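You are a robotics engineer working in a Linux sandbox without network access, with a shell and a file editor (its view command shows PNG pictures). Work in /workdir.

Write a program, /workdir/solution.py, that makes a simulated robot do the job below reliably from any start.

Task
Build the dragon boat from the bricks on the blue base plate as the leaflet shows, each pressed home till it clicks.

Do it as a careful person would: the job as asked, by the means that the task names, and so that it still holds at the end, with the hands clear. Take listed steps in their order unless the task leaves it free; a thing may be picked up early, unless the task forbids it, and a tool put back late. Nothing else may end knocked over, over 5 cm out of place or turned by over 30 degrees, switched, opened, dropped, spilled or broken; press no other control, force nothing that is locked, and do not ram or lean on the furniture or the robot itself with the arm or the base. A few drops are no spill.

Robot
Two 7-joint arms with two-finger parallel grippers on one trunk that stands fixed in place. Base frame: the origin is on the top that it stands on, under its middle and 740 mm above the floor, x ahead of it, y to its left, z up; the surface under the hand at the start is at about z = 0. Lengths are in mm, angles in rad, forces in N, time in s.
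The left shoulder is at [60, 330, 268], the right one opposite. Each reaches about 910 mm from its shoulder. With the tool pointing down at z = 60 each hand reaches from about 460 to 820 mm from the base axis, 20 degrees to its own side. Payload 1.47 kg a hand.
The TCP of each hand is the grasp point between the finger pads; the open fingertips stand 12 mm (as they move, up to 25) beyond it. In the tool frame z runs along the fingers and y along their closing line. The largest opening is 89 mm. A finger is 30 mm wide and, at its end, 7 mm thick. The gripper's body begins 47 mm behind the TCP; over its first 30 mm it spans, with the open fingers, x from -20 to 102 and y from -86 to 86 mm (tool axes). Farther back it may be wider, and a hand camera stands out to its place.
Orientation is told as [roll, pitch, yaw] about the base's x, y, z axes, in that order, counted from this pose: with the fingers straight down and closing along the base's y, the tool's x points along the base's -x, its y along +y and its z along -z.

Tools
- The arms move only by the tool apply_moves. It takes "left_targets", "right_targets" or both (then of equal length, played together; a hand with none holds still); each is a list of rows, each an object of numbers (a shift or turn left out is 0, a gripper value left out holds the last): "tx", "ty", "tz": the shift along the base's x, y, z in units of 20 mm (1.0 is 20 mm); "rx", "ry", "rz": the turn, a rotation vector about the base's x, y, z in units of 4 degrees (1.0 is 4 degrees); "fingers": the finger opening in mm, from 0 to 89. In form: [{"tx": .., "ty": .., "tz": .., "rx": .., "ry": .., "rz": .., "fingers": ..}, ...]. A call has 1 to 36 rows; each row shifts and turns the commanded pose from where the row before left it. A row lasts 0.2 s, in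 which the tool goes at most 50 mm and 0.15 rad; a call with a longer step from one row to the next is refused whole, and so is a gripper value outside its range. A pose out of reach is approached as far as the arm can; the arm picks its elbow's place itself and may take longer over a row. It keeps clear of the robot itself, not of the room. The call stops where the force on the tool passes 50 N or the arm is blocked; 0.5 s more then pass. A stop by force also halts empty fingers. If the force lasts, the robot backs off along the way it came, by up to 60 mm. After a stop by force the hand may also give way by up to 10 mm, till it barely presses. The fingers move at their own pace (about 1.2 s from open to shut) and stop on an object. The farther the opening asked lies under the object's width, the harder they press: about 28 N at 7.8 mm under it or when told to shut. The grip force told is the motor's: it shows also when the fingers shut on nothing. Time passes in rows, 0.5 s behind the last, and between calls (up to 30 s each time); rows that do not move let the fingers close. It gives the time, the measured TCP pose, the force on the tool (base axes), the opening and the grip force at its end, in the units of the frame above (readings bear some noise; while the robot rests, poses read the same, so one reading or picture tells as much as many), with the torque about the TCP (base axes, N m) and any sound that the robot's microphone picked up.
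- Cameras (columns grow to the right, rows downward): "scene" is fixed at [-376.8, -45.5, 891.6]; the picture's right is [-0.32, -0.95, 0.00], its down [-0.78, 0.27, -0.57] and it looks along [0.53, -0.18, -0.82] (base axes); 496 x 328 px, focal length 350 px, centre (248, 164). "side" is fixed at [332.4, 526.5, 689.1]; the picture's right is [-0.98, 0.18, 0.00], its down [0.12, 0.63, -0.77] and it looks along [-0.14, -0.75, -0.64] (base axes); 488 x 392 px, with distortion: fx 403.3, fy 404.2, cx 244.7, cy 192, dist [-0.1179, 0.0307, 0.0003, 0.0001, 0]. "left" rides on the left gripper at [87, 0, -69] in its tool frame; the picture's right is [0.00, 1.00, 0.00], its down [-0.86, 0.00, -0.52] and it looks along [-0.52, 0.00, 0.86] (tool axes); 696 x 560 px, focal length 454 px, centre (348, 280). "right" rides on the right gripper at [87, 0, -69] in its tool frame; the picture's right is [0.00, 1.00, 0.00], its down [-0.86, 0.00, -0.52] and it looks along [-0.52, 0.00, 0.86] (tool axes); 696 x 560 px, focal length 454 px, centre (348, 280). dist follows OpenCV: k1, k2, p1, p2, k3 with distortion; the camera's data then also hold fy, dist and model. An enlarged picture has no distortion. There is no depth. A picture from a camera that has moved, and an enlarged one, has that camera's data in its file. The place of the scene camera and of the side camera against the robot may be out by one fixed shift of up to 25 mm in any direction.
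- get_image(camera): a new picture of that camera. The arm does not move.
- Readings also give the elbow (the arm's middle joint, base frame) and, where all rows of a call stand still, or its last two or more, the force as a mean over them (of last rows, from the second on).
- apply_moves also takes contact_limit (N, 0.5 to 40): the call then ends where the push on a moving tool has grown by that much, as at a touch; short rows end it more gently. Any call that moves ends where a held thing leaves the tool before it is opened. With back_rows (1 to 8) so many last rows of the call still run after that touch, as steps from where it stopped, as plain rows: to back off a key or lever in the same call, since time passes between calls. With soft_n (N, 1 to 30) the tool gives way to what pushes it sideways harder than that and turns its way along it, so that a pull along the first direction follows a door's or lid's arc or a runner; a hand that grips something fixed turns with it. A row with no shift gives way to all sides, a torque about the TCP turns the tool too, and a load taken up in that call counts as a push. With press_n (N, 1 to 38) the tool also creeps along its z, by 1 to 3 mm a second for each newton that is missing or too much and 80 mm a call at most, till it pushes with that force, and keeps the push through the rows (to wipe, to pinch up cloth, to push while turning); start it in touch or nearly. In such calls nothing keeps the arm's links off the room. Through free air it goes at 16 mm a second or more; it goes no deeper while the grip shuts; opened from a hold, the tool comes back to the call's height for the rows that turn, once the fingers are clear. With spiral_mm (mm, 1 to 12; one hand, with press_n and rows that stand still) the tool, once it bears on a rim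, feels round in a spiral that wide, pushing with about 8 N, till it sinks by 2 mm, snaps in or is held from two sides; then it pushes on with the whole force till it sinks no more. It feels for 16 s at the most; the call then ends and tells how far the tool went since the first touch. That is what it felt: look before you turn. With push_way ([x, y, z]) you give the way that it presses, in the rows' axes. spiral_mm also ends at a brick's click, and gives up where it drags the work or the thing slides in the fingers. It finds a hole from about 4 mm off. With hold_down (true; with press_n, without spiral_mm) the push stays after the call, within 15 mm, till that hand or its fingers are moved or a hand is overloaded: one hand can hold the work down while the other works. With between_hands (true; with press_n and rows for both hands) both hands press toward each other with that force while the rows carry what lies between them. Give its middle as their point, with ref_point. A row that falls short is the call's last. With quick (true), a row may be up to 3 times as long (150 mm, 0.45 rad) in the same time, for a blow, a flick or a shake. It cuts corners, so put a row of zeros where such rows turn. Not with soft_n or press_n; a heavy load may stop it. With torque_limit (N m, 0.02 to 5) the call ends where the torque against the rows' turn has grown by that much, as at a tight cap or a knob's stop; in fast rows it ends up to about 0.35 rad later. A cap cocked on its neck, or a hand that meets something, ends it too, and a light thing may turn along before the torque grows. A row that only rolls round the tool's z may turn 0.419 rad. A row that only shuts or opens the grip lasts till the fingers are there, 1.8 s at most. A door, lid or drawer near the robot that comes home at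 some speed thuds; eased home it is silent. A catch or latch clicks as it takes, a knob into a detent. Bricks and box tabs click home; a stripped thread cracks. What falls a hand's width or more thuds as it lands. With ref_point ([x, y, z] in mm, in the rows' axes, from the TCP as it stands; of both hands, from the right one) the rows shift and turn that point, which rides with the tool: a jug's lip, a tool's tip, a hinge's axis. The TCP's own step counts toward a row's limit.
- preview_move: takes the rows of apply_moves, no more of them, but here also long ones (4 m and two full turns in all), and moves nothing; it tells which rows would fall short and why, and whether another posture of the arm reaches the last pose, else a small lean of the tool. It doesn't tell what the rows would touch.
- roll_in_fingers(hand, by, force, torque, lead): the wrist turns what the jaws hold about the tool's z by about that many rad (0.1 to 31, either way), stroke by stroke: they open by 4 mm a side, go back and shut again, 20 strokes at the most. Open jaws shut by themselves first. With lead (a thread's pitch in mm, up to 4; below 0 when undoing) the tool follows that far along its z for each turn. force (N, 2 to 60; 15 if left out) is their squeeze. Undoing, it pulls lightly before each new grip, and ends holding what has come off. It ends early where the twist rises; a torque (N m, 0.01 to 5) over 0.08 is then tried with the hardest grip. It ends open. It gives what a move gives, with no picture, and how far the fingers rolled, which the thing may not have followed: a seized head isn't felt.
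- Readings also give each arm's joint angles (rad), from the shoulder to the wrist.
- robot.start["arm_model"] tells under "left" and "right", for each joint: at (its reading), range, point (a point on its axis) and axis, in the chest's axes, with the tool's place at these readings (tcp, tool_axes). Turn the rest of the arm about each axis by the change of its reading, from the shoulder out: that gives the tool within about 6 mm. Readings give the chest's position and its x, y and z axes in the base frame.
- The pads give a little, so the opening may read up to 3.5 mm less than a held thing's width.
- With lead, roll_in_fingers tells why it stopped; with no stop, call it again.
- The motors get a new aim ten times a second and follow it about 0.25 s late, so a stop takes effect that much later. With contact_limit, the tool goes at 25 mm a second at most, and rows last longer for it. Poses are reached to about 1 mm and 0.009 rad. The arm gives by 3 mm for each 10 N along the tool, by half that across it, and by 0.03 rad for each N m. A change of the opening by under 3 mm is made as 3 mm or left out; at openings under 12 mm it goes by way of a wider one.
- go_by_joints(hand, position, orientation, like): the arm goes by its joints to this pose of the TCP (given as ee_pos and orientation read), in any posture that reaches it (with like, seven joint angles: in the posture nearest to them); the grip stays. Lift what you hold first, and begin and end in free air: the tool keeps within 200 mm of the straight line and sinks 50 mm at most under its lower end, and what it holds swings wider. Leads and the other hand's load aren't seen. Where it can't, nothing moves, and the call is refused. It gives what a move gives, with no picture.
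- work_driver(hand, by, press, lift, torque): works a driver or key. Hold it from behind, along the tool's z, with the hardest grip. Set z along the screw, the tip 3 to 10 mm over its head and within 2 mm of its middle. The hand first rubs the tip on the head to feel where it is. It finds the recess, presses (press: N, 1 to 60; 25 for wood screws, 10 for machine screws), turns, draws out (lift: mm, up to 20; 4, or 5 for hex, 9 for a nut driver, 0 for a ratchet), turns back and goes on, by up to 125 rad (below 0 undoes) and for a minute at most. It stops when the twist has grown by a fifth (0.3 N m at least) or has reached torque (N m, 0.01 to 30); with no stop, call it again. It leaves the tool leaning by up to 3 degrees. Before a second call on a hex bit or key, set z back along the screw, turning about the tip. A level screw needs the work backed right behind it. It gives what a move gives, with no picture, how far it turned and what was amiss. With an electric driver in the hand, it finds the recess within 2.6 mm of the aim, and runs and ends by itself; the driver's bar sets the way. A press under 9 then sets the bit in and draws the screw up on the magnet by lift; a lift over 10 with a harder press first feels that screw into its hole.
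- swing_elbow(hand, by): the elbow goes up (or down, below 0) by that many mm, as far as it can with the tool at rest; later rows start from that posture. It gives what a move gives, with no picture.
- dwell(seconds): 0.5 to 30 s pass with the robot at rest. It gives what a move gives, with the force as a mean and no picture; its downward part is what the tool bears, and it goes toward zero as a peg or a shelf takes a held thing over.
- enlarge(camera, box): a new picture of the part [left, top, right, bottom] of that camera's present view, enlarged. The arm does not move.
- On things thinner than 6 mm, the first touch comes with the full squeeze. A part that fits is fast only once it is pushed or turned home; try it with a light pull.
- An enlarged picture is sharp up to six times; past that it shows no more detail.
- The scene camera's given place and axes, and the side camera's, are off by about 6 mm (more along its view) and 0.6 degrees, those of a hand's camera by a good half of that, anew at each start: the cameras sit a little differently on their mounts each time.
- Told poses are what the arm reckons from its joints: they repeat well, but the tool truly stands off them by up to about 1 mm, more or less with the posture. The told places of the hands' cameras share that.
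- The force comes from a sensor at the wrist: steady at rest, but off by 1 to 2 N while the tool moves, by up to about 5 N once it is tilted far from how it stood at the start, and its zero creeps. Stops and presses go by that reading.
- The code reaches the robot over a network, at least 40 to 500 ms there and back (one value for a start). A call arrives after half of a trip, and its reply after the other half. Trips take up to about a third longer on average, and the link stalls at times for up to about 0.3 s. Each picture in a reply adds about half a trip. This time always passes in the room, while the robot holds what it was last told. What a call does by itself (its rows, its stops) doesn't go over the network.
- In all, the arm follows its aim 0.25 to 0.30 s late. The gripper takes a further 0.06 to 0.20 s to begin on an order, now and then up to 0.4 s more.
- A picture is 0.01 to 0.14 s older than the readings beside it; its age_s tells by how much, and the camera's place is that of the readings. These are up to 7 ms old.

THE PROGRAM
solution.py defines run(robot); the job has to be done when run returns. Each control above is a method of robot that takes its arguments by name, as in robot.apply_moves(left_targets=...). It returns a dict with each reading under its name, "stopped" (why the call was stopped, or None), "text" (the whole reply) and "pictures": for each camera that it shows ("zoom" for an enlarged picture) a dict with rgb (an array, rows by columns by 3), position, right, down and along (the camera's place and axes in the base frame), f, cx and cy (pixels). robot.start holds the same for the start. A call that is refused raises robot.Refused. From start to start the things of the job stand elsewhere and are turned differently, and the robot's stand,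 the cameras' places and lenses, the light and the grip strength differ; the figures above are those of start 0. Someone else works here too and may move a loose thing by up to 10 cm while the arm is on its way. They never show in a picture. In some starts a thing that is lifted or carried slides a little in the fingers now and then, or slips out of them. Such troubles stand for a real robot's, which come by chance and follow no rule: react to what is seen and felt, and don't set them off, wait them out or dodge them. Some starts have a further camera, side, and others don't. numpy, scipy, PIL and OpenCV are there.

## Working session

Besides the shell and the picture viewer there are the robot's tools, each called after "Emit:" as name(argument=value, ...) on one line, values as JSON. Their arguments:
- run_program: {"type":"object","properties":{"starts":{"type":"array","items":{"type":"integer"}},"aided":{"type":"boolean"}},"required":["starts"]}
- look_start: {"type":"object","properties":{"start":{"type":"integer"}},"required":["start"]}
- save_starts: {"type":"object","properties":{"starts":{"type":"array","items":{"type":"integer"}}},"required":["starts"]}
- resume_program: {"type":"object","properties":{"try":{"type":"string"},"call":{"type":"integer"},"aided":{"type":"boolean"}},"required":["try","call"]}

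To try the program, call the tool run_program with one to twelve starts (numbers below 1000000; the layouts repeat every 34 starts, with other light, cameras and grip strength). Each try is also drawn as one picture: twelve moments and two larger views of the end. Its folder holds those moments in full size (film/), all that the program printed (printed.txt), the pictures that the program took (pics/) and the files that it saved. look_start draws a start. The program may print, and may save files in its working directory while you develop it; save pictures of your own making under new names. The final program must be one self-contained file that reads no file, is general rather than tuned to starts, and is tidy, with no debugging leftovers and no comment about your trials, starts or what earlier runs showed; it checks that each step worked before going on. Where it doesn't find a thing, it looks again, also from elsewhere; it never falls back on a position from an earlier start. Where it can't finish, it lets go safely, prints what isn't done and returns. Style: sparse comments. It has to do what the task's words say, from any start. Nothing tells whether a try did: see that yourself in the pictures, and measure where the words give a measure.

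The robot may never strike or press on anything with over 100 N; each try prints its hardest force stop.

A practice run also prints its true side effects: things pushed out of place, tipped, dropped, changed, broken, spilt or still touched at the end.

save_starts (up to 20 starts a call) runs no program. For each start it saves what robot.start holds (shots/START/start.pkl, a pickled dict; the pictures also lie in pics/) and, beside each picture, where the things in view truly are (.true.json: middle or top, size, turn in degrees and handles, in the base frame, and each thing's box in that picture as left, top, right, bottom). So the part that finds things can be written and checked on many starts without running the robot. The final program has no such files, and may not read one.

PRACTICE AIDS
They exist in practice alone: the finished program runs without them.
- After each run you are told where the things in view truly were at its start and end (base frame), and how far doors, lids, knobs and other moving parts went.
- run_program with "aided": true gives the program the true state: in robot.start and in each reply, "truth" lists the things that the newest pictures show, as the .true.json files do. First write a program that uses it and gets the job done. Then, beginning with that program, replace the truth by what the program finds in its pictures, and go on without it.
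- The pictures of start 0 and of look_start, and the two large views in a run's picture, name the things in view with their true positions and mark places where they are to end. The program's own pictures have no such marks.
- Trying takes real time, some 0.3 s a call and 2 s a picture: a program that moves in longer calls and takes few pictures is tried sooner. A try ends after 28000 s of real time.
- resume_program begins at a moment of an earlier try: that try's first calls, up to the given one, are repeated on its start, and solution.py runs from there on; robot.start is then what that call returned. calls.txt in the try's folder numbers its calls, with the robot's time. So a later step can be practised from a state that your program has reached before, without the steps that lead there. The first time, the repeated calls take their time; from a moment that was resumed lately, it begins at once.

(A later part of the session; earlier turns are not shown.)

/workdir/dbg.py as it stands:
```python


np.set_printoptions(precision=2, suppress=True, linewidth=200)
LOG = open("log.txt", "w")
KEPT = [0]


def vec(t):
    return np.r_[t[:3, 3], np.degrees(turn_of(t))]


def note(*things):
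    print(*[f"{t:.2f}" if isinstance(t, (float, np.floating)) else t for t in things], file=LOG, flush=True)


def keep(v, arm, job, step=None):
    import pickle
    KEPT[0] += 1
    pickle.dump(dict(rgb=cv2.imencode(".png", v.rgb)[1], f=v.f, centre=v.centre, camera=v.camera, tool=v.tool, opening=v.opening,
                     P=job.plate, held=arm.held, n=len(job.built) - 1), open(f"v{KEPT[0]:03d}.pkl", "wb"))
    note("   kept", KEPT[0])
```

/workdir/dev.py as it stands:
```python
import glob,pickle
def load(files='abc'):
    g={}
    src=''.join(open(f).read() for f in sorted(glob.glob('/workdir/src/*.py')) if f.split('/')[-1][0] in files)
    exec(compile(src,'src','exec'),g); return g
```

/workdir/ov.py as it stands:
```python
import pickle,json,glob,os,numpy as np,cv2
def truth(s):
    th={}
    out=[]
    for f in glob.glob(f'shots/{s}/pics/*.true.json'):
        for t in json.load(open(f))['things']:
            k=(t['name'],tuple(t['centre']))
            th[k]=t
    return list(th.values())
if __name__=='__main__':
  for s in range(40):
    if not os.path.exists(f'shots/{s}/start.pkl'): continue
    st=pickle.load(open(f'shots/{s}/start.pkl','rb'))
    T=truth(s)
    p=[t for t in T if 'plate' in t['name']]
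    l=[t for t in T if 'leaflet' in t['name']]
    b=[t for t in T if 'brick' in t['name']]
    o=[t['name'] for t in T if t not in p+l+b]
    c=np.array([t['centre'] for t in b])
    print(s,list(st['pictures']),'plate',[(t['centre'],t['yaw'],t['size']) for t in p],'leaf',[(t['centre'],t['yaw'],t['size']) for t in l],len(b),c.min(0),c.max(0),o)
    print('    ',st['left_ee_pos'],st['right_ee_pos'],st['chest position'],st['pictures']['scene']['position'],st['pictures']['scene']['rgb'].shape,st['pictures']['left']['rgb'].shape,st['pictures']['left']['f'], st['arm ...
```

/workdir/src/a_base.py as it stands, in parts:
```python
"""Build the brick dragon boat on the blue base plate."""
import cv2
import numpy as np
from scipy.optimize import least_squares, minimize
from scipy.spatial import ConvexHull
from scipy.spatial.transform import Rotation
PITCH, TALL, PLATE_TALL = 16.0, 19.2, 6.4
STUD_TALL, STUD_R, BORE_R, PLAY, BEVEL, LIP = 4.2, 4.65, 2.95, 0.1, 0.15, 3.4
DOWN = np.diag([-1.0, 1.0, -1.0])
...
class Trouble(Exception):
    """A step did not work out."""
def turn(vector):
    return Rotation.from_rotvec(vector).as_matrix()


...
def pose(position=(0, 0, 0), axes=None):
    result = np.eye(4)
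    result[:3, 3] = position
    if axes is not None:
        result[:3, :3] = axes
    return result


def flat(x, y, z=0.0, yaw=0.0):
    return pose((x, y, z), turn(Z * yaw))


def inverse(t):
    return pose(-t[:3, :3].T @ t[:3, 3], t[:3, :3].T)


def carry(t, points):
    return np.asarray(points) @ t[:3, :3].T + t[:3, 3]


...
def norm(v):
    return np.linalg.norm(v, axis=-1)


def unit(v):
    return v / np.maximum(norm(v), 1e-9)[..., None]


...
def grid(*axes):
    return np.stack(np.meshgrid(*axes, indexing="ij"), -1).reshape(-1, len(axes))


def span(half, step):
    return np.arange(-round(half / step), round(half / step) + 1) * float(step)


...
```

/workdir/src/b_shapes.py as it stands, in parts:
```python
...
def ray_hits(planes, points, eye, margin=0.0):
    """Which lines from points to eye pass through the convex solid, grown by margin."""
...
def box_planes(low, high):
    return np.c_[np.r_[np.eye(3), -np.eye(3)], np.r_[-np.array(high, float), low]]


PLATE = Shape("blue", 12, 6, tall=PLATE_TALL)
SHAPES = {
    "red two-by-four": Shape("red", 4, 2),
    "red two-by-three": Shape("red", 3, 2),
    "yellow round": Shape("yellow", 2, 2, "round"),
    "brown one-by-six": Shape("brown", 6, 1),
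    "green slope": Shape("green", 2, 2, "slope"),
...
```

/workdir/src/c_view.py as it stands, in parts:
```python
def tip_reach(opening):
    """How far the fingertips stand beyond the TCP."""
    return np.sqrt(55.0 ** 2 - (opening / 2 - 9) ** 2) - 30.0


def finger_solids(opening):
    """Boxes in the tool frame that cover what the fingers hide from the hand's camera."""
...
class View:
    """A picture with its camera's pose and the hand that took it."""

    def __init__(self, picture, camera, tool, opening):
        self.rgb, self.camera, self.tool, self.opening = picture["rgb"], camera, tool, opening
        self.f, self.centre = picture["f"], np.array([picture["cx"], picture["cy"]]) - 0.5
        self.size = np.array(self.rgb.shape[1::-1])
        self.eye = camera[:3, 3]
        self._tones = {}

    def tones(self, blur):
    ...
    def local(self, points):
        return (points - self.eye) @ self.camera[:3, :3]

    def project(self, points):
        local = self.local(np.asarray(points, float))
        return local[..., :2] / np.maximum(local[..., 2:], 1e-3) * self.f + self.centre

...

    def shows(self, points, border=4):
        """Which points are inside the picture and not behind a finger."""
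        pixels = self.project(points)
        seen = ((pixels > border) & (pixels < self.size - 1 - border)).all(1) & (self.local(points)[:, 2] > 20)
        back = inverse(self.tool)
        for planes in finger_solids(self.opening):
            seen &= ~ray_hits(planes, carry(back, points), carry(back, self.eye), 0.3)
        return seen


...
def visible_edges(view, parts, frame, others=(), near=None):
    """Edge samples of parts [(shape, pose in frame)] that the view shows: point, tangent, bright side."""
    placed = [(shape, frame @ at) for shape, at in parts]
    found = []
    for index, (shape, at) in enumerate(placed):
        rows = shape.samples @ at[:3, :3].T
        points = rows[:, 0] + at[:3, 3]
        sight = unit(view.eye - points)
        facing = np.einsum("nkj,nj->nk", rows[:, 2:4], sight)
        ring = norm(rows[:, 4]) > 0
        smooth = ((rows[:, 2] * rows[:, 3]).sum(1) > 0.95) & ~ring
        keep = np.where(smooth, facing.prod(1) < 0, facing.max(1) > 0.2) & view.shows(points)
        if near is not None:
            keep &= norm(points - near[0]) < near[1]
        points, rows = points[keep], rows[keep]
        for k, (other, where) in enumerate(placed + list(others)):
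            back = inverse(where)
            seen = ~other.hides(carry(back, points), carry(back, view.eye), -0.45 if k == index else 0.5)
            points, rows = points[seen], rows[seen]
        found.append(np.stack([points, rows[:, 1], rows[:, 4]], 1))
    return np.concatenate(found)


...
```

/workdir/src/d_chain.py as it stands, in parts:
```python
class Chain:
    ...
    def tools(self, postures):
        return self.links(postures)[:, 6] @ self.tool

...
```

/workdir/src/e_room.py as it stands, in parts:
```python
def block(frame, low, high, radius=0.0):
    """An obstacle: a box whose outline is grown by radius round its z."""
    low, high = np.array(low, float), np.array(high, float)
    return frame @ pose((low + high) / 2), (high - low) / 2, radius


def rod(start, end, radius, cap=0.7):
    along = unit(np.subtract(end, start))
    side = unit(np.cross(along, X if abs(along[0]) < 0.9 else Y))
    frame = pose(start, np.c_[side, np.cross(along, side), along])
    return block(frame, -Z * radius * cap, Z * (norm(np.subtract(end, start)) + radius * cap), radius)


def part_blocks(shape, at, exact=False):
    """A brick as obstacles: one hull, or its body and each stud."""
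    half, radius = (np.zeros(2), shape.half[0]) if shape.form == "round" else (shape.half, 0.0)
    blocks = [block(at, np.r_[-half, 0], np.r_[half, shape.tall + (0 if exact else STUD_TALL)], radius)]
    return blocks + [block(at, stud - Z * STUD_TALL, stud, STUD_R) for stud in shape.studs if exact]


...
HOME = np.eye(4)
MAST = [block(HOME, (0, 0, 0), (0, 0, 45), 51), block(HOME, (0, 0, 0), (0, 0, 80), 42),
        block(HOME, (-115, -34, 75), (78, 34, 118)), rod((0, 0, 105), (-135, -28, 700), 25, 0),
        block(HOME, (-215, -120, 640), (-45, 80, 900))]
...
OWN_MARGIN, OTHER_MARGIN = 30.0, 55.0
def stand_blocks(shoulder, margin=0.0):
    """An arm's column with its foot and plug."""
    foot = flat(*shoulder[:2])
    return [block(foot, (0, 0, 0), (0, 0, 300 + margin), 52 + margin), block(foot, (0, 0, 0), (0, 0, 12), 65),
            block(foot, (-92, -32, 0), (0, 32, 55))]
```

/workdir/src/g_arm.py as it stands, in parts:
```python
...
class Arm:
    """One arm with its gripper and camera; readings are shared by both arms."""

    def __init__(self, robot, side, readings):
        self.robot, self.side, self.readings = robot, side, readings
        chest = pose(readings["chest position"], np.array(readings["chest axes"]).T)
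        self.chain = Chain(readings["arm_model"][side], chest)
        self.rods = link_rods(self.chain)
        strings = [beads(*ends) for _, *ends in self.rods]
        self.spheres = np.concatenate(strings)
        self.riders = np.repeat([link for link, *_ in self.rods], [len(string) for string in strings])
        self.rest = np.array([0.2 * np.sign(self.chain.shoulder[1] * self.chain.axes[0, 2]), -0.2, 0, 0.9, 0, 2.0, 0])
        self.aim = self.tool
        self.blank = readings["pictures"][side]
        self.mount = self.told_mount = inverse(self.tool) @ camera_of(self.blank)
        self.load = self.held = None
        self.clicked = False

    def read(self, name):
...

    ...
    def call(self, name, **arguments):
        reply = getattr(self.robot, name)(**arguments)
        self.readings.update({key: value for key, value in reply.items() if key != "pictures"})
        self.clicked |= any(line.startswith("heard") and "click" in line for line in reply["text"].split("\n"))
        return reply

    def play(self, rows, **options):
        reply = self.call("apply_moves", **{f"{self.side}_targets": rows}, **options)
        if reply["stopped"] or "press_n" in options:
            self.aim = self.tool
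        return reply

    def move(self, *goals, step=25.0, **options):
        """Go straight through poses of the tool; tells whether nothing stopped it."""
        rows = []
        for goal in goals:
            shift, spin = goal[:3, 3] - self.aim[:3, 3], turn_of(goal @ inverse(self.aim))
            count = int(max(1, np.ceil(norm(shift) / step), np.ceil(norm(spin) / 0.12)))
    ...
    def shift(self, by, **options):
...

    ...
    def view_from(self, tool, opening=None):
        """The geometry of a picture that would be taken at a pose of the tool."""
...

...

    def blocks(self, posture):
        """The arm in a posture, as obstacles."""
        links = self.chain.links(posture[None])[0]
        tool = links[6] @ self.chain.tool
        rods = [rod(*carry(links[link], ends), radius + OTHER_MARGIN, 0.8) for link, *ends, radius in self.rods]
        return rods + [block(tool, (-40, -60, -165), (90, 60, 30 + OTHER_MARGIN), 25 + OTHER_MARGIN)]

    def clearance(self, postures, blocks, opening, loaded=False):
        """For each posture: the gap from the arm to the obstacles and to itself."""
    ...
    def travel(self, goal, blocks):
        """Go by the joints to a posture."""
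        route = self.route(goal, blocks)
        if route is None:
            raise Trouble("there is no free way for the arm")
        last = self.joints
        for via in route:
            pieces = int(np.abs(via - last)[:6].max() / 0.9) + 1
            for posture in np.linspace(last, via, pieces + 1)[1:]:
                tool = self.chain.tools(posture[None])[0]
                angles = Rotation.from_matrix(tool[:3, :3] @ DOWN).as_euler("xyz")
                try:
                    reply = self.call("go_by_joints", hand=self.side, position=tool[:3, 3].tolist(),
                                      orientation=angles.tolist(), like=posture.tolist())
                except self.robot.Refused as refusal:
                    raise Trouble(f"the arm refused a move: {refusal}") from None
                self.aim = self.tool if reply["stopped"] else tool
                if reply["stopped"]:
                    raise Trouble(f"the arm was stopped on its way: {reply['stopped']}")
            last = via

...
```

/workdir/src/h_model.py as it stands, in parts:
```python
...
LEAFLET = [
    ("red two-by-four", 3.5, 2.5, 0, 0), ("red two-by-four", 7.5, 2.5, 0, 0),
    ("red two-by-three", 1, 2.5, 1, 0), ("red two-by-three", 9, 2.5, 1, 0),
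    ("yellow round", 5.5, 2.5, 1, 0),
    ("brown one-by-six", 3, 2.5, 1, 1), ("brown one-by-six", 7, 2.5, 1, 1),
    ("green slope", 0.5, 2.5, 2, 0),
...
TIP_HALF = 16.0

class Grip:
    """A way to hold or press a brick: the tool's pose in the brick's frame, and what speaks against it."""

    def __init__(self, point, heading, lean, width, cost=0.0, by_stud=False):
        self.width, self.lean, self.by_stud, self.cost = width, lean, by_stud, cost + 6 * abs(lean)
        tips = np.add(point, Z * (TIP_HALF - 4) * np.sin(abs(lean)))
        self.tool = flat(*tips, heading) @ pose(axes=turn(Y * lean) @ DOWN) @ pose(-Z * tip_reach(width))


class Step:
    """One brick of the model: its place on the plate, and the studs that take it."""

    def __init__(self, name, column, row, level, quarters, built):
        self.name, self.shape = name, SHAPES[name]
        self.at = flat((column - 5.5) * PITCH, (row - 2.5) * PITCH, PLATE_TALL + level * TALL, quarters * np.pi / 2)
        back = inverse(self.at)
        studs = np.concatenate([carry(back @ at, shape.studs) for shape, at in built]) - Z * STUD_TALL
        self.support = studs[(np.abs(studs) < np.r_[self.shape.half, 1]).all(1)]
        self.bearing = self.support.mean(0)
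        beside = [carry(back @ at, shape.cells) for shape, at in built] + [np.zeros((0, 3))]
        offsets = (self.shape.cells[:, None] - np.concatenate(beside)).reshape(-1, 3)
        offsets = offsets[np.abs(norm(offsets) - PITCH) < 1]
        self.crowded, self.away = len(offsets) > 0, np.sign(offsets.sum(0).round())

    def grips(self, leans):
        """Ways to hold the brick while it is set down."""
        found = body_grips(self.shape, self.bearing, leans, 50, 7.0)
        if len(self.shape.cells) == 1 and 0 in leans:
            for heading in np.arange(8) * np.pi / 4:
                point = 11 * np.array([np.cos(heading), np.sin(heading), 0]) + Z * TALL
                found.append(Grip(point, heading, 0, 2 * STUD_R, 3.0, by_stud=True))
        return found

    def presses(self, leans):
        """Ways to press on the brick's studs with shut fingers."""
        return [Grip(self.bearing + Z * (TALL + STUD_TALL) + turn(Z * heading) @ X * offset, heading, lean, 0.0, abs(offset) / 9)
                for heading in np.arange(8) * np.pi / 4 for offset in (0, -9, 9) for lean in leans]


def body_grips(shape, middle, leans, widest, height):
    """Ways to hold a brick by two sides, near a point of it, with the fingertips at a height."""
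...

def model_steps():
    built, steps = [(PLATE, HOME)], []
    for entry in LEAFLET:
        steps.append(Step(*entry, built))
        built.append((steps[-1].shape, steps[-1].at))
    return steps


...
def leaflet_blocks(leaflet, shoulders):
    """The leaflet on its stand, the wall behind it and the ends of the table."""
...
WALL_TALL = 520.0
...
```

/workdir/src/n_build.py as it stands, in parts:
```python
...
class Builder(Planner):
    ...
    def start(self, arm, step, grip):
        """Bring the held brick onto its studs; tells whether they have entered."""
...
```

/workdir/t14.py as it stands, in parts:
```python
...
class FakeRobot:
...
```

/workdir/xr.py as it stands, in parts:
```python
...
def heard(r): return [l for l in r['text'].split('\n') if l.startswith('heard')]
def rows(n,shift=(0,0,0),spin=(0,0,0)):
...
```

View /workdir/o.png

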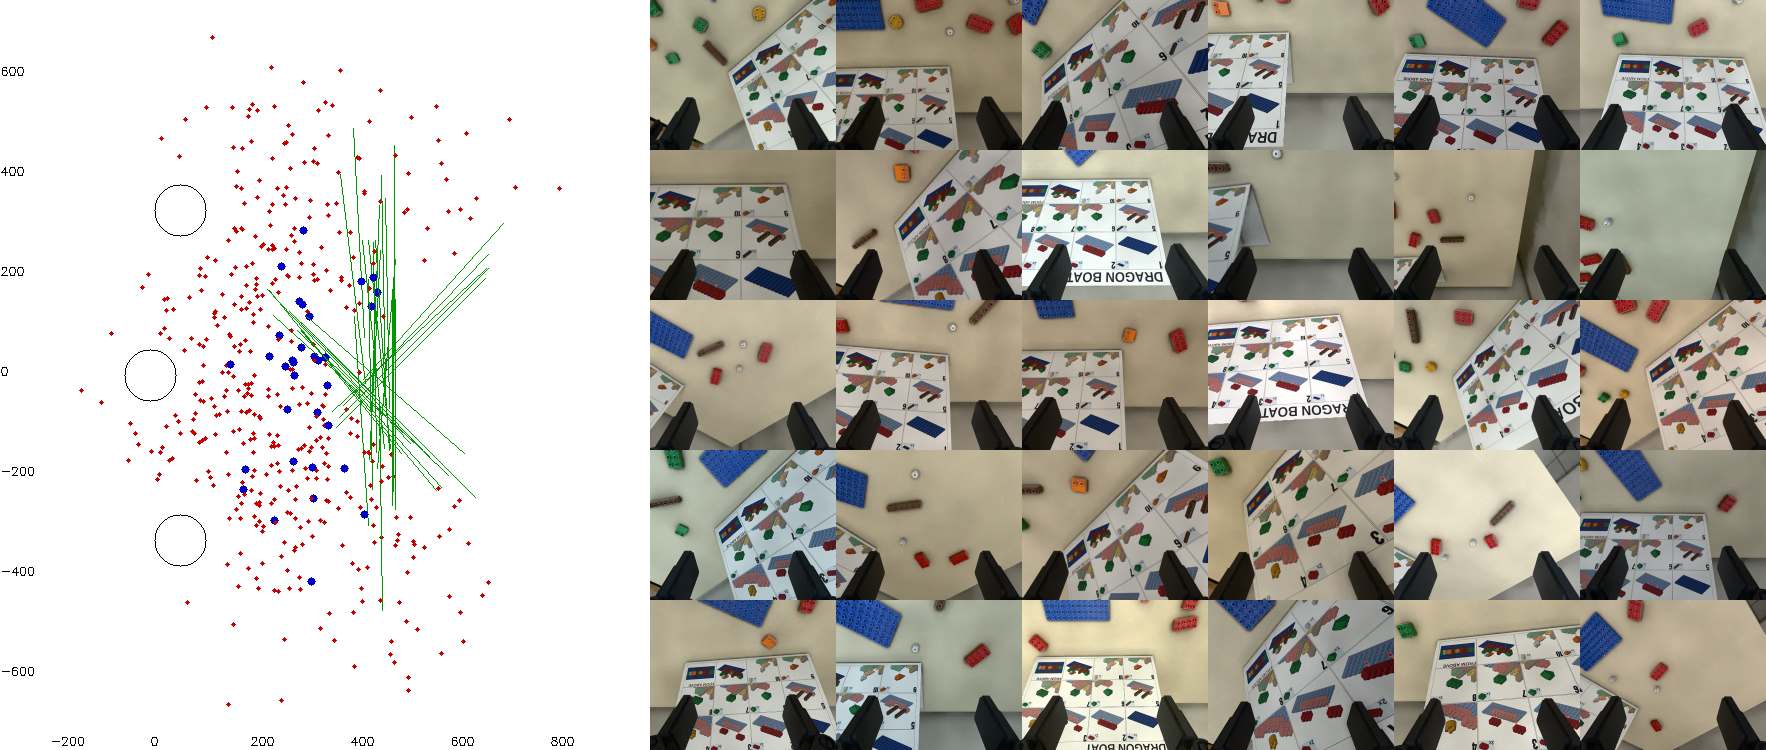

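```bash
cd /workdir && cp -r src src_old1 && python - <<'E'
import re
def sub(f,a,b,n=1):
    s=open(f).read();assert s.count(a)>=1,(f,a);open(f,'w').write(s.replace(a,b) if n==0 else s.replace(a,b,n))
sub('src/a_base.py','import cv2\n','from collections import Counter\n\nimport cv2\n')
sub('src/a_base.py','from scipy.optimize import least_squares, minimize\n','')
sub('src/c_view.py','found.append(np.stack([points, rows[:, 1], rows[:, 4]], 1))','found.append(np.stack([points, rows[:, 1], rows[:, 4] * (shape.colour != "white")], 1))')
sub('src/c_view.py','''    def shows(self, points, border=4):
        """Which points are inside the picture and not behind a finger."""
        pixels = self.project(points)
        seen = ((pixels > border) & (pixels < self.size - 1 - border)).all(1) & (self.local(points)[:, 2] > 20)
        back = inverse(self.tool)
        for planes in finger_solids(self.opening):
            seen &= ~ray_hits(planes, carry(back, points), carry(back, self.eye), 0.3)
        return seen
''','''    def shows(self, points, border=4, margin=0.0):
        """Which points are inside the picture, and behind neither a finger nor a screen."""
        pixels = self.project(points)
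        seen = ((pixels > border) & (pixels < self.size - 1 - border)).all(1) & (self.local(points)[:, 2] > 20)
        solids = [(self.tool, planes, 0.3 + margin / 6) for planes in finger_solids(self.opening)]
        for frame, half, radius in self.screens:
            half = half + [radius, radius, 0]
            solids.append((frame, box_planes(-half, half), margin))
        for frame, planes, grown in solids:
            back = inverse(frame)
            seen[seen] = ~ray_hits(planes, carry(back, points[seen]), carry(back, self.eye), grown)
        return seen
''')
sub('src/c_view.py','''        self._tones = {}
''','''        self.screens, self._tones = [], {}
''')
sub('src/c_view.py','''"""A picture with its camera's pose and the hand that took it."""''','''"""A picture with its camera's pose, the hand that took it, and the blocks that screen parts of it."""''')
# arm
sub('src/g_arm.py','''    """One arm with its gripper and camera; readings are shared by both arms."""

    def __init__(self, robot, side, readings):
        self.robot, self.side, self.readings = robot, side, readings
''','''    """One arm with its gripper and camera; both arms share the readings and the count of sounds."""

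    def __init__(self, robot, side, readings, heard):
        self.robot, self.side, self.readings, self.heard = robot, side, readings, heard
''')
sub('src/g_arm.py','''        self.load = self.held = None
        self.clicked = False
''','''        self.load = self.held = self.width = None
''')
sub('src/g_arm.py','''        reply = getattr(self.robot, name)(**arguments)
        self.readings.update({key: value for key, value in reply.items() if key != "pictures"})
        self.clicked |= any(line.startswith("heard") and "click" in line for line in reply["text"].split("\\n"))
        return reply
''','''        try:
            reply = getattr(self.robot, name)(**arguments)
        except self.robot.Refused as refusal:
            self.aim = self.tool
            raise Trouble(f"the robot refused a move: {refusal}") from None
        self.readings.update({key: value for key, value in reply.items() if key != "pictures"})
        watch(self, name, reply)
        for line in reply["text"].split("\\n"):
            if line.startswith("heard"):
                self.heard.update({sound: line.count(sound) for sound in ("click", "pop")})
        if self.load is not None and self.opening < self.width - 4.5:
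            self.aim, self.load = self.tool, None
            raise Trouble("the brick slipped out of the fingers")
        return reply
''')
sub('src/g_arm.py','''                try:
                    reply = self.call("go_by_joints", hand=self.side, position=tool[:3, 3].tolist(),
                                      orientation=angles.tolist(), like=posture.tolist())
                except self.robot.Refused as refusal:
                    raise Trouble(f"the arm refused a move: {refusal}") from None
''','''                reply = self.call("go_by_joints", hand=self.side, position=tool[:3, 3].tolist(),
                                  orientation=angles.tolist(), like=posture.tolist())
''')
sub('src/g_arm.py','''    def blocks(self, posture):
        """The arm in a posture, as obstacles."""
        links = self.chain.links(posture[None])[0]
        tool = links[6] @ self.chain.tool
        rods = [rod(*carry(links[link], ends), radius + OTHER_MARGIN, 0.8) for link, *ends, radius in self.rods]
        return rods + [block(tool, (-40, -60, -165), (90, 60, 30 + OTHER_MARGIN), 25 + OTHER_MARGIN)]
''','''    def blocks(self, posture, margin=OTHER_MARGIN):
        """The arm in a posture, as obstacles from the shoulder to the hand."""
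        links = self.chain.links(posture[None])[0]
        tool = links[6] @ self.chain.tool
        rods = [rod(*carry(links[link], ends), radius + margin, 0.8) for link, *ends, radius in self.rods]
        return rods + [block(tool, (-40, -60, -165), (90, 60, 30 + margin), 25 + margin)]

    def lookouts(self):
        """Postures in which the camera looks down from high up."""
        swing, lift, bend, pitch = grid(span(2.8, 0.35), [-0.7, -0.3, 0.1, 0.45], [1.0, 1.35, 1.7], [0.15, 0.55, 0.95]).T
        still = 0 * swing
        postures = np.c_[swing, lift, still, bend, still, np.pi - pitch - lift - bend, still]
        heights = (self.chain.tools(postures) @ self.mount)[:, 2, 3]
        inside = ((postures > self.chain.low + 0.06) & (postures < self.chain.high - 0.06)).all(1)
        return postures[inside & (heights > 570) & (heights < 800)]
''')
E
cat >> dbg.py <<'E'


def watch(arm, name, reply):
    lines = [l for l in reply["text"].split("\n") if l.startswith("heard")]
    if lines or reply["stopped"]:
        note("   !", arm.side, name, f't={reply["time_s"]:.0f}', lines, reply["stopped"], arm.tool[:3, 3], arm.opening)
E
cat > t19.py <<'E'
from t14 import *
from collections import Counter
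st=pickle.load(open('shots/0/start.pkl','rb'));a=Arm(FakeRobot(st),'left',st,Counter())
print(a.chain.low,a.chain.high)
q=a.lookouts();print(len(q));q=np.r_[[a.rest],q[np.abs(q[:,0])<.01]]
for p,t,l in zip(q,a.chain.tools(q),a.chain.links(q)):
    c=t@a.mount;print(p,c[:3,3]-[60,330,0],c[:3,2],t[2,3].round(),carry(l[2],a.chain.points[3])-[60,330,0])
E
python t19.py
```

```text
[-3.05 -2.02 -3.05 -0.05 -3.05 -1.66 -3.05] [3.05 2.06 3.05 3.16 3.05 3.11 3.05]
272
[-0.2 -0.2  0.   0.9  0.   2.   0. ] [370.8   75.1  786.58] [-0.1  -0.02 -0.99] 687.0 [ -6.73  -1.32 565.69]
[ 0.   -0.7   0.    1.    0.    2.69  0.  ] [ 66.69  -0.08 724.59] [-0.38 -0.   -0.92] 643.0 [-148.7     0.02  526.02]
[ 0.   -0.7   0.    1.35  0.    2.34  0.  ] [185.09  -0.08 694.06] [-0.38 -0.   -0.92] 613.0 [-148.7     0.02  526.02]
[ 0.   -0.7   0.    1.35  0.    1.94  0.  ] [229.22  -0.08 779.34] [ 0. -0. -1.] 675.0 [-148.7     0.02  526.02]
[ 0.   -0.7   0.    1.7   0.    1.99  0.  ] [285.83  -0.08 624.79] [-0.38 -0.   -0.92] 544.0 [-148.7     0.02  526.02]
[ 0.   -0.7   0.    1.7   0.    1.59  0.  ] [329.97  -0.08 710.06] [ 0. -0. -1.] 606.0 [-148.7     0.02  526.02]
[ 0.   -0.3   0.    1.    0.    2.29  0.  ] [313.04  -0.08 723.9 ] [-0.38 -0.   -0.92] 643.0 [-36.53   0.02 563.53]
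[ 0.   -0.3   0.    1.35  0.    1.94  0.  ] [410.2   -0.08 649.68] [-0.38 -0.   -0.92] 568.0 [-36.53   0.02 563.53]
[ 0.   -0.3   0.    1.35  0.    1.54  0.  ] [454.34  -0.08 734.95] [ 0. -0. -1.] 630.0 [-36.53   0.02 563.53]
[ 0.   -0.3   0.    1.7   0.    1.19  0.  ] [520.15  -0.08 631.91] [ 0. -0. -1.] 527.0 [-36.53   0.02 563.53]
[ 0.   -0.3   0.    1.7   0.    0.79  0.  ] [527.6   -0.08 727.64] [ 0.39 -0.   -0.92] 616.0 [-36.53   0.02 563.53]
[0.   0.1  0.   1.   0.   1.89 0.  ] [539.68  -0.08 627.33] [-0.38 -0.   -0.92] 546.0 [ 81.39   0.02 554.39]
[0.   0.1  0.   1.   0.   1.49 0.  ] [583.81  -0.08 712.6 ] [ 0. -0. -1.] 608.0 [ 81.39   0.02 554.39]
[0.   0.1  0.   1.35 0.   1.14 0.  ] [644.4   -0.08 606.41] [ 0. -0. -1.] 502.0 [ 81.39   0.02 554.39]
[0.   0.1  0.   1.35 0.   0.74 0.  ] [651.84  -0.08 702.13] [ 0.39 -0.   -0.92] 591.0 [ 81.39   0.02 554.39]
[0.   0.1  0.   1.7  0.   0.39 0.  ] [672.34  -0.08 581.6 ] [ 0.39 -0.   -0.92] 470.0 [ 81.39   0.02 554.39]
[0.   0.45 0.   1.   0.   0.74 0.  ] [745.07  -0.07 656.83] [ 0.39 -0.   -0.92] 546.0 [174.62   0.02 509.09]
```

```bash
cd /workdir && cat > src/k_scene.py <<'E'


class Brick:
    def __init__(self, name, at):
        self.name, self.shape, self.at = name, SHAPES[name], at


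class Scene:
    """What is known of the table, and how the arms get about on it."""

    def __init__(self, robot):
        readings, self.heard = dict(robot.start), Counter()
        self.arms = [Arm(robot, side, readings, self.heard) for side in ("left", "right")]
        self.leaflet = self.plate = None
        self.built, self.loose = [(PLATE, HOME)], []

    def other(self, arm):
        return self.arms[arm is self.arms[0]]

    def room(self):
        return [] if self.leaflet is None else leaflet_blocks(self.leaflet, [arm.chain.shoulder for arm in self.arms])

    def fixtures(self, arm):
        """Until the room is known, all that is low and not close round the arm's column counts as taken."""
        unknown = [block(flat(*arm.chain.shoulder[:2], 0, k * np.pi / 4), (195, -900, 0), (1200, 900, WALL_TALL - 15))
                   for k in range(8)]
        return MAST + stand_blocks(self.other(arm).chain.shoulder, OTHER_MARGIN) + (self.room() or unknown)

    def blocks(self, arm, skip=None, level=None):
        """All obstacles for an arm while the other rests; bricks of the model at a level are drawn stud by stud."""
        other = self.other(arm)
        blocks = self.fixtures(arm) + other.blocks(other.rest)
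        for brick in self.loose:
            blocks += part_blocks(brick.shape, brick.at) if brick is not skip else []
        for shape, at in self.built if self.plate is not None else []:
            blocks += part_blocks(shape, self.plate @ at, level is not None and abs(at[2, 3] - level) < 1)
        return blocks

    def screens(self, arm, posture):
        """What may stand between an arm's camera and the table."""
        other = self.other(arm)
        stands = stand_blocks(arm.chain.shoulder) + stand_blocks(other.chain.shoulder)
        return MAST + stands + self.room() + arm.blocks(posture, 0)[:6] + other.blocks(other.rest, 0)

    def look(self, arm, around=None):
        view = arm.look(around)
        view.screens = self.screens(arm, arm.joints)
        return view

    def rest(self, arm):
        if np.abs(arm.joints - arm.rest).max() > 0.15:
            other = self.other(arm)
            arm.travel(arm.rest, self.blocks(arm) + other.blocks(other.joints))

    def travel(self, arm, posture):
        self.rest(self.other(arm))
        arm.travel(posture, self.blocks(arm))

    def rise(self):
        """Lift both hands over whatever stands in the room."""
        for arm in self.arms:
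            arm.shift(Z * max(1, 335 - arm.tool[2, 3]))
        for arm in self.arms:
            foot = arm.chain.shoulder * [1, 1, 0]
            outward = unit(arm.tool[:3, 3] * [1, 1, 0] - foot)
            arm.move(pose(foot + 330 * outward + 570 * Z, arm.aim[:3, :3]))
        for arm in self.arms:
            self.rest(arm)

    def look_out(self, points, weights, arms):
        """Go to the lookout that shows most of the points; gives its arm, or None where none shows any."""
        wanted = np.flatnonzero(weights > 0)
        wanted = wanted[::len(wanted) // 400 + 1]
        points, weights, best = points[wanted], weights[wanted], (0.0, None, None)
        for arm in arms:
            postures = arm.lookouts()
            postures = postures[arm.clearance(postures, self.blocks(arm), 89) > 22]
            views = [arm.view_from(tool) for tool in arm.chain.tools(postures)]
            worth = [weights * np.clip(800 / norm(points - view.eye), 0, 1.2) ** 2 for view in views]
            bounds = [value @ view.shows(points, 25) for value, view in zip(worth, views)]
            for k in np.argsort(bounds)[::-1]:
                if bounds[k] <= best[0]:
                    break
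                views[k].screens = self.screens(arm, postures[k])
                gain = worth[k] @ views[k].shows(points, 25, 15)
                best = max(best, (gain, arm, postures[k]), key=lambda entry: entry[0])
        if best[1] is not None:
            self.travel(*best[1:])
        return best[1]
E
python - <<'E'
def sub(f,a,b,n=1):
    s=open(f).read();assert s.count(a)>=1,(f,a);open(f,'w').write(s.replace(a,b) if n==0 else s.replace(a,b,n))
s=open('/workdir/src/h_model.py').read()
i,j=s.index('class Grip:'),s.index('def model_steps')
s=s[:i]+'''class Grip:
    """A way to hold or press a brick: the tool's pose in the brick's frame, and what speaks against it."""

    def __init__(self, tool, width, cost=0.0):
        self.tool, self.width, self.cost = tool, width, cost
        self.by_stud = width == 2 * STUD_R


def grip_at(point, heading, lean, width, cost):
    """The grip with the fingertips at a point, leaning about their closing line."""
    tips = flat(*point + Z * (TIP_HALF - 4) * np.sin(abs(lean)), heading)
    return Grip(tips @ pose(axes=turn(Y * lean) @ DOWN) @ pose(-Z * tip_reach(width)), width, cost + 6 * abs(lean))


def body_grips(shape, middle, leans, widest, height):
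    """Ways to hold a brick by two sides, near a point of it, with the fingertips at a height."""
    found = []
    for quarter in range(4):
        across = quarter % 2
        length, width = shape.half[across], 2 * shape.half[1 - across]
        if width > widest or (across and shape.form == "slope"):
            continue
        along = turn(Z * quarter * np.pi / 2) @ X
        for offset in (0, -9.5, 9.5, -35, 35):
            place = middle @ along + offset
            if abs(place) < length + 2 and (abs(offset) < 10 or length > 40):
                cost = abs(offset) / 12 + 0.5 * (offset < -10) + 0.02 * (width - 16) - 0.01 * length
                found += [grip_at(place * along + Z * height, quarter * np.pi / 2, lean, width, cost) for lean in leans]
    return found


class Step:
    """One brick of the model: its place on the plate, and the studs that take it."""

    def __init__(self, name, column, row, level, quarters, earlier):
        self.name, self.shape = name, SHAPES[name]
        self.at = flat((column - 5.5) * PITCH, (row - 2.5) * PITCH, PLATE_TALL + level * TALL, quarters * np.pi / 2)
        back = inverse(self.at)
        studs = np.concatenate([carry(back, PLATE.studs)] + [carry(back @ step.at, step.shape.studs) for step in earlier])
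        studs -= Z * STUD_TALL
        self.support = studs[(np.abs(studs) < np.r_[self.shape.half, 1]).all(1)]
        self.bearing = self.support.mean(0)
        beside = [carry(back @ step.at, step.shape.cells) for step in earlier] + [np.zeros((0, 3))]
        offsets = (self.shape.cells[:, None] - np.concatenate(beside)).reshape(-1, 3)
        offsets = offsets[np.abs(norm(offsets) - PITCH) < 1]
        self.crowded, self.away = len(offsets) > 0, np.sign(offsets.sum(0).round())
        self.on = [step for step in earlier if step.carries(self)]
        # Pressing a brick down would lever off one that reaches out this far past its own studs.
        self.overhung = any(norm(carry(back @ step.at, step.bearing)[:2] - self.bearing[:2]) > 20
                            and len(step.support) < 3 for step in self.on)

    def carries(self, step):
        studs = carry(inverse(self.at) @ step.at, step.support)
        return (norm(studs[:, None] + Z * STUD_TALL - self.shape.studs) < 1).any()

    def grips(self, leans):
        """Ways to hold the brick while it is set down; the smallest is held by its stud."""
        if len(self.shape.cells) > 1:
            return body_grips(self.shape, self.bearing, leans, 50, 7.0)
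        return [grip_at(11 * turn(Z * heading) @ X + Z * TALL, heading, lean, 2 * STUD_R, 6 * abs(lean))
                for heading in np.arange(8) * np.pi / 4 for lean in leans if abs(lean) < 0.3]

    def presses(self, leans):
        """Ways to press on the brick's studs with shut fingers."""
        top = self.bearing + Z * (TALL + STUD_TALL)
        return [grip_at(top + offset * turn(Z * heading) @ X, heading, lean, 0.0, abs(offset) / 9)
                for heading in np.arange(8) * np.pi / 4 for offset in (0, -9, 9) for lean in leans]

    def pinches(self):
        """Ways to squeeze the brick and the one under it together, from an upper edge to the far lower one."""
        found, half = [], self.shape.half[1]
        for side, flip, lean in grid([1, -1], [1, -1], [0.62, 0.54, 0.72]):
            along = np.array([0, -side * np.sin(lean), -np.cos(lean)])
            across = np.array([0, -side * np.cos(lean), np.sin(lean)])
            tops = [(0, -side * half, TALL), (0, -side * (PITCH / 2 + STUD_R), TALL + STUD_TALL)]
            lower = np.array([-4, side * half, -TALL])
            width = ((tops - lower) @ across).max()
            middle = lower + across * (width / 2 + 1) + along * (5 - tip_reach(width))
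            tool = pose(middle, np.c_[np.cross(flip * across, along), flip * across, along])
            found.append(Grip(tool, width + 12, 25 * abs(lean - 0.62)))
        return found


'''+s[j:]
s=s.replace('''    built, steps = [(PLATE, HOME)], []
    for entry in LEAFLET:
        steps.append(Step(*entry, built))
        built.append((steps[-1].shape, steps[-1].at))
''','''    steps = []
    for entry in LEAFLET:
        steps.append(Step(*entry, steps))
''')
open('/workdir/src/h_model.py','w').write(s)
E
python - <<'E'
import sys;sys.path.insert(0,'/workdir')
from devv import *
for s in model_steps(): print(s.name,len(s.support),s.bearing,[t.name for t in s.on],s.overhung,s.crowded,s.away)
E
grep -c . runs/019_start5/calls.txt; grep -v -e kept -e ^load runs/019_start5/log.txt | sed -n 4,60p | cut -c1-130
```

```text
red two-by-four 8 [0. 0. 0.] [] False False [0. 0. 0.]
red two-by-four 8 [0. 0. 0.] [] False True [1. 0. 0.]
red two-by-three 2 [16.  0. -0.] ['red two-by-four'] False False [0. 0. 0.]
red two-by-three 4 [-8.  0. -0.] ['red two-by-four'] False False [0. 0. 0.]
yellow round 4 [ 0.  0. -0.] ['red two-by-four', 'red two-by-four'] False False [0. 0. 0.]
brown one-by-six 2 [ 0.  0. -0.] ['red two-by-four'] False True [ 0. -1.  0.]
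brown one-by-six 2 [ 0.  0. -0.] ['red two-by-four'] False True [0. 0. 0.]
green slope 4 [0. 0. 0.] ['red two-by-three'] True False [0. 0. 0.]
green two-by-two 4 [0. 0. 0.] ['red two-by-three'] False False [0. 0. 0.]
green two-by-three 4 [-8.  0.  0.] ['green two-by-two'] False False [0. 0. 0.]
orange slope 2 [-8. -0. -0.] ['green two-by-three'] False False [0. 0. 0.]
white round 1 [ 0.  0. -0.] ['green two-by-three'] False True [1. 0. 0.]
white round 1 [ 0.  0. -0.] ['green two-by-three'] False True [1. 1. 0.]
481
STEP red two-by-four left 1.63 lean 0 [  0.     0.    31.57   0.   180.     0.  ] False
brick [ 1.13 -0.85 -0.24 -0.02 -0.11 -0.09] 0.86
grip 31.50 21.0
model [ 1.02 -0.84  0.26 -0.2  -0.07  0.22] 0.99
  error [ 0.43 -0.68 28.    0.26  0.19 -0.12] bearing [ 0.43 -0.68 28.  ] 0.89
  error [ 0.72 -0.02  6.31  0.31  0.23 -0.06] bearing [ 0.72 -0.02  6.31] 0.86
align [0.59, 0.36, 0.18] [-0.09 -0.16 -0.  ]
touch 3.10 False drift [-0.54 -0.5  -0.  ]
  error [0.03 0.04 3.44 1.   0.41 0.  ] bearing [0.03 0.04 3.44] 0.88
STARTED at 0
press 12 [-2.4  2.5 12. ] False [ 0.49 -0.75 -3.11 -0.98  0.47  0.02]
press 18 [-2.5  3.9 16.6] False [ 1.39 -1.57 -2.91 -0.98  0.59  0.02]
press 24 [-3.6  4.6 23.9] True [ 2.25 -1.98  0.69 -0.76  0.87  0.02]
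  error [ 0.03  0.01 -0.02  0.06 -0.05  0.05] bearing [ 0.03  0.01 -0.02] 0.86
STEP red two-by-four left 4.50 lean -0.20 [ -4.88   0.    33.46   0.   168.54   0.  ] False
brick [ 0.76 -0.53 -0.19 -0.06 -0.2   0.38] 0.94
grip 31.50 21.1
model [ 0.14 -0.   -0.01  0.06 -0.02 -0.06] 0.95
  error [ 0.46 -0.09 27.12 -0.06  0.32  0.23] bearing [ 0.46 -0.09 27.12] 0.86
align [0.09] [ 0.07  0.06 -0.  ]
enter 0.00
  error [ 1.71  0.52  6.63 -0.04  0.25  0.13] bearing [1.71 0.52 6.63] 0.87
align [0.27, 0.35, 0.35, 0.17] [-0.15 -0.08  0.  ]
  error [ 0.7   0.52  4.98 -0.07 -0.23  0.05] bearing [0.7  0.52 4.98] 0.90
align [0.3, 0.25, 0.04] [-0.03  0.02  0.  ]
touch 4.80 False drift [-0.49 -0.14 -0.  ]
  error [ 0.4  -0.    3.14 -0.46 -0.22  0.02] bearing [ 0.4  -0.    3.14] 0.88
STARTED at 0
press 12 [-2.3  1.9 11.4] False [ 0.6  -0.69 -2.8   0.55 -0.22 -0.11]
press 18 [-3.7  4.1 18.2] False [ 0.91 -0.92 -2.66  0.55 -0.28 -0.11]
press 24 [-3.5  5.3 22.9] True [ 1.97 -1.17  0.7   0.55 -0.22 -0.11]
  error [-0.24 -0.03  0.14 -0.23  0.07 -0.01] bearing [-0.24 -0.03  0.14] 0.91
STEP red two-by-three right 1.56 lean 0 [ 16.    -0.    31.57 180.    -0.     0.  ] False
brick [ 0.03 -0.5  -0.72  0.16  0.02 -0.01] 0.90
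grip 31.50 21.2
model [-0.67  0.04  0.13 -0.12 -0.17  0.12] 0.98
  error [ 1.06  0.18 27.5   0.15  0.19 -0.02] bearing [ 1.06  0.17 27.45] 0.90
  error [ 0.97  0.31  7.01  0.13 -0.3  -0.  ] bearing [0.97 0.31 7.09] 0.88
align [0.32, 0.2, 0.03] [ 0.01 -0.03 -0.  ]
touch 2.50 False drift [ 0.13  0.13 -0.  ]
  error [-0.18 -0.05  3.04 -0.85  0.    0.03] bearing [-0.18 -0.04  3.04] 0.89
STARTED at 0
press 12 [-2.  -2.6 11.7] True [ 0.55  0.58  0.18 -0.7  -0.12 -0.07]
  error [-0.47 -0.06 -0.17 -0.61  0.14  0.08] bearing [-0.47 -0.04 -0.2 ] 0.89
STEP red two-by-three left 3.23 lean -0.20 [-12.88   0.    33.46   0.   168.54   0.  ] False
brick [ 0.86 -0.12 -0.35 -0.05 -0.17  0.49] 0.93
grip 31.50 20.6
model [ 1.1  -0.53  0.02  0.11  0.1  -0.03] 0.96
  error [ 0.61 -0.05 26.62 -0.03  0.27  0.25] bearing [ 0.61 -0.08 26.66] 0.88
  error [ 0.28  0.27  6.27 -0.12  0.29  0.25] bearing [0.28 0.23 6.31] 0.89
align [0.54, 0.39, 0.14] [-0.14 -0.02  0.  ]
touch 3.00 False drift [-0.41 -0.05 -0.  ]
  error [ 0.02 -0.05  3.34  0.5  -0.18 -0.2 ] bearing [ 0.02 -0.02  3.31] 0.88
STARTED at 0
press 12 [-1.7  3.1 11.9] True [ 1.05 -0.88 -0.31 -0.34 -0.23  0.16]
  error [ 0.44 -0.02 -0.01  0.15 -0.41 -0.02] bearing [ 0.44 -0.02 -0.06] 0.88
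STEP yellow round right 5.44 lean 0 [  9.5   -0.    31.57 180.    -0.     0.  ] False
```

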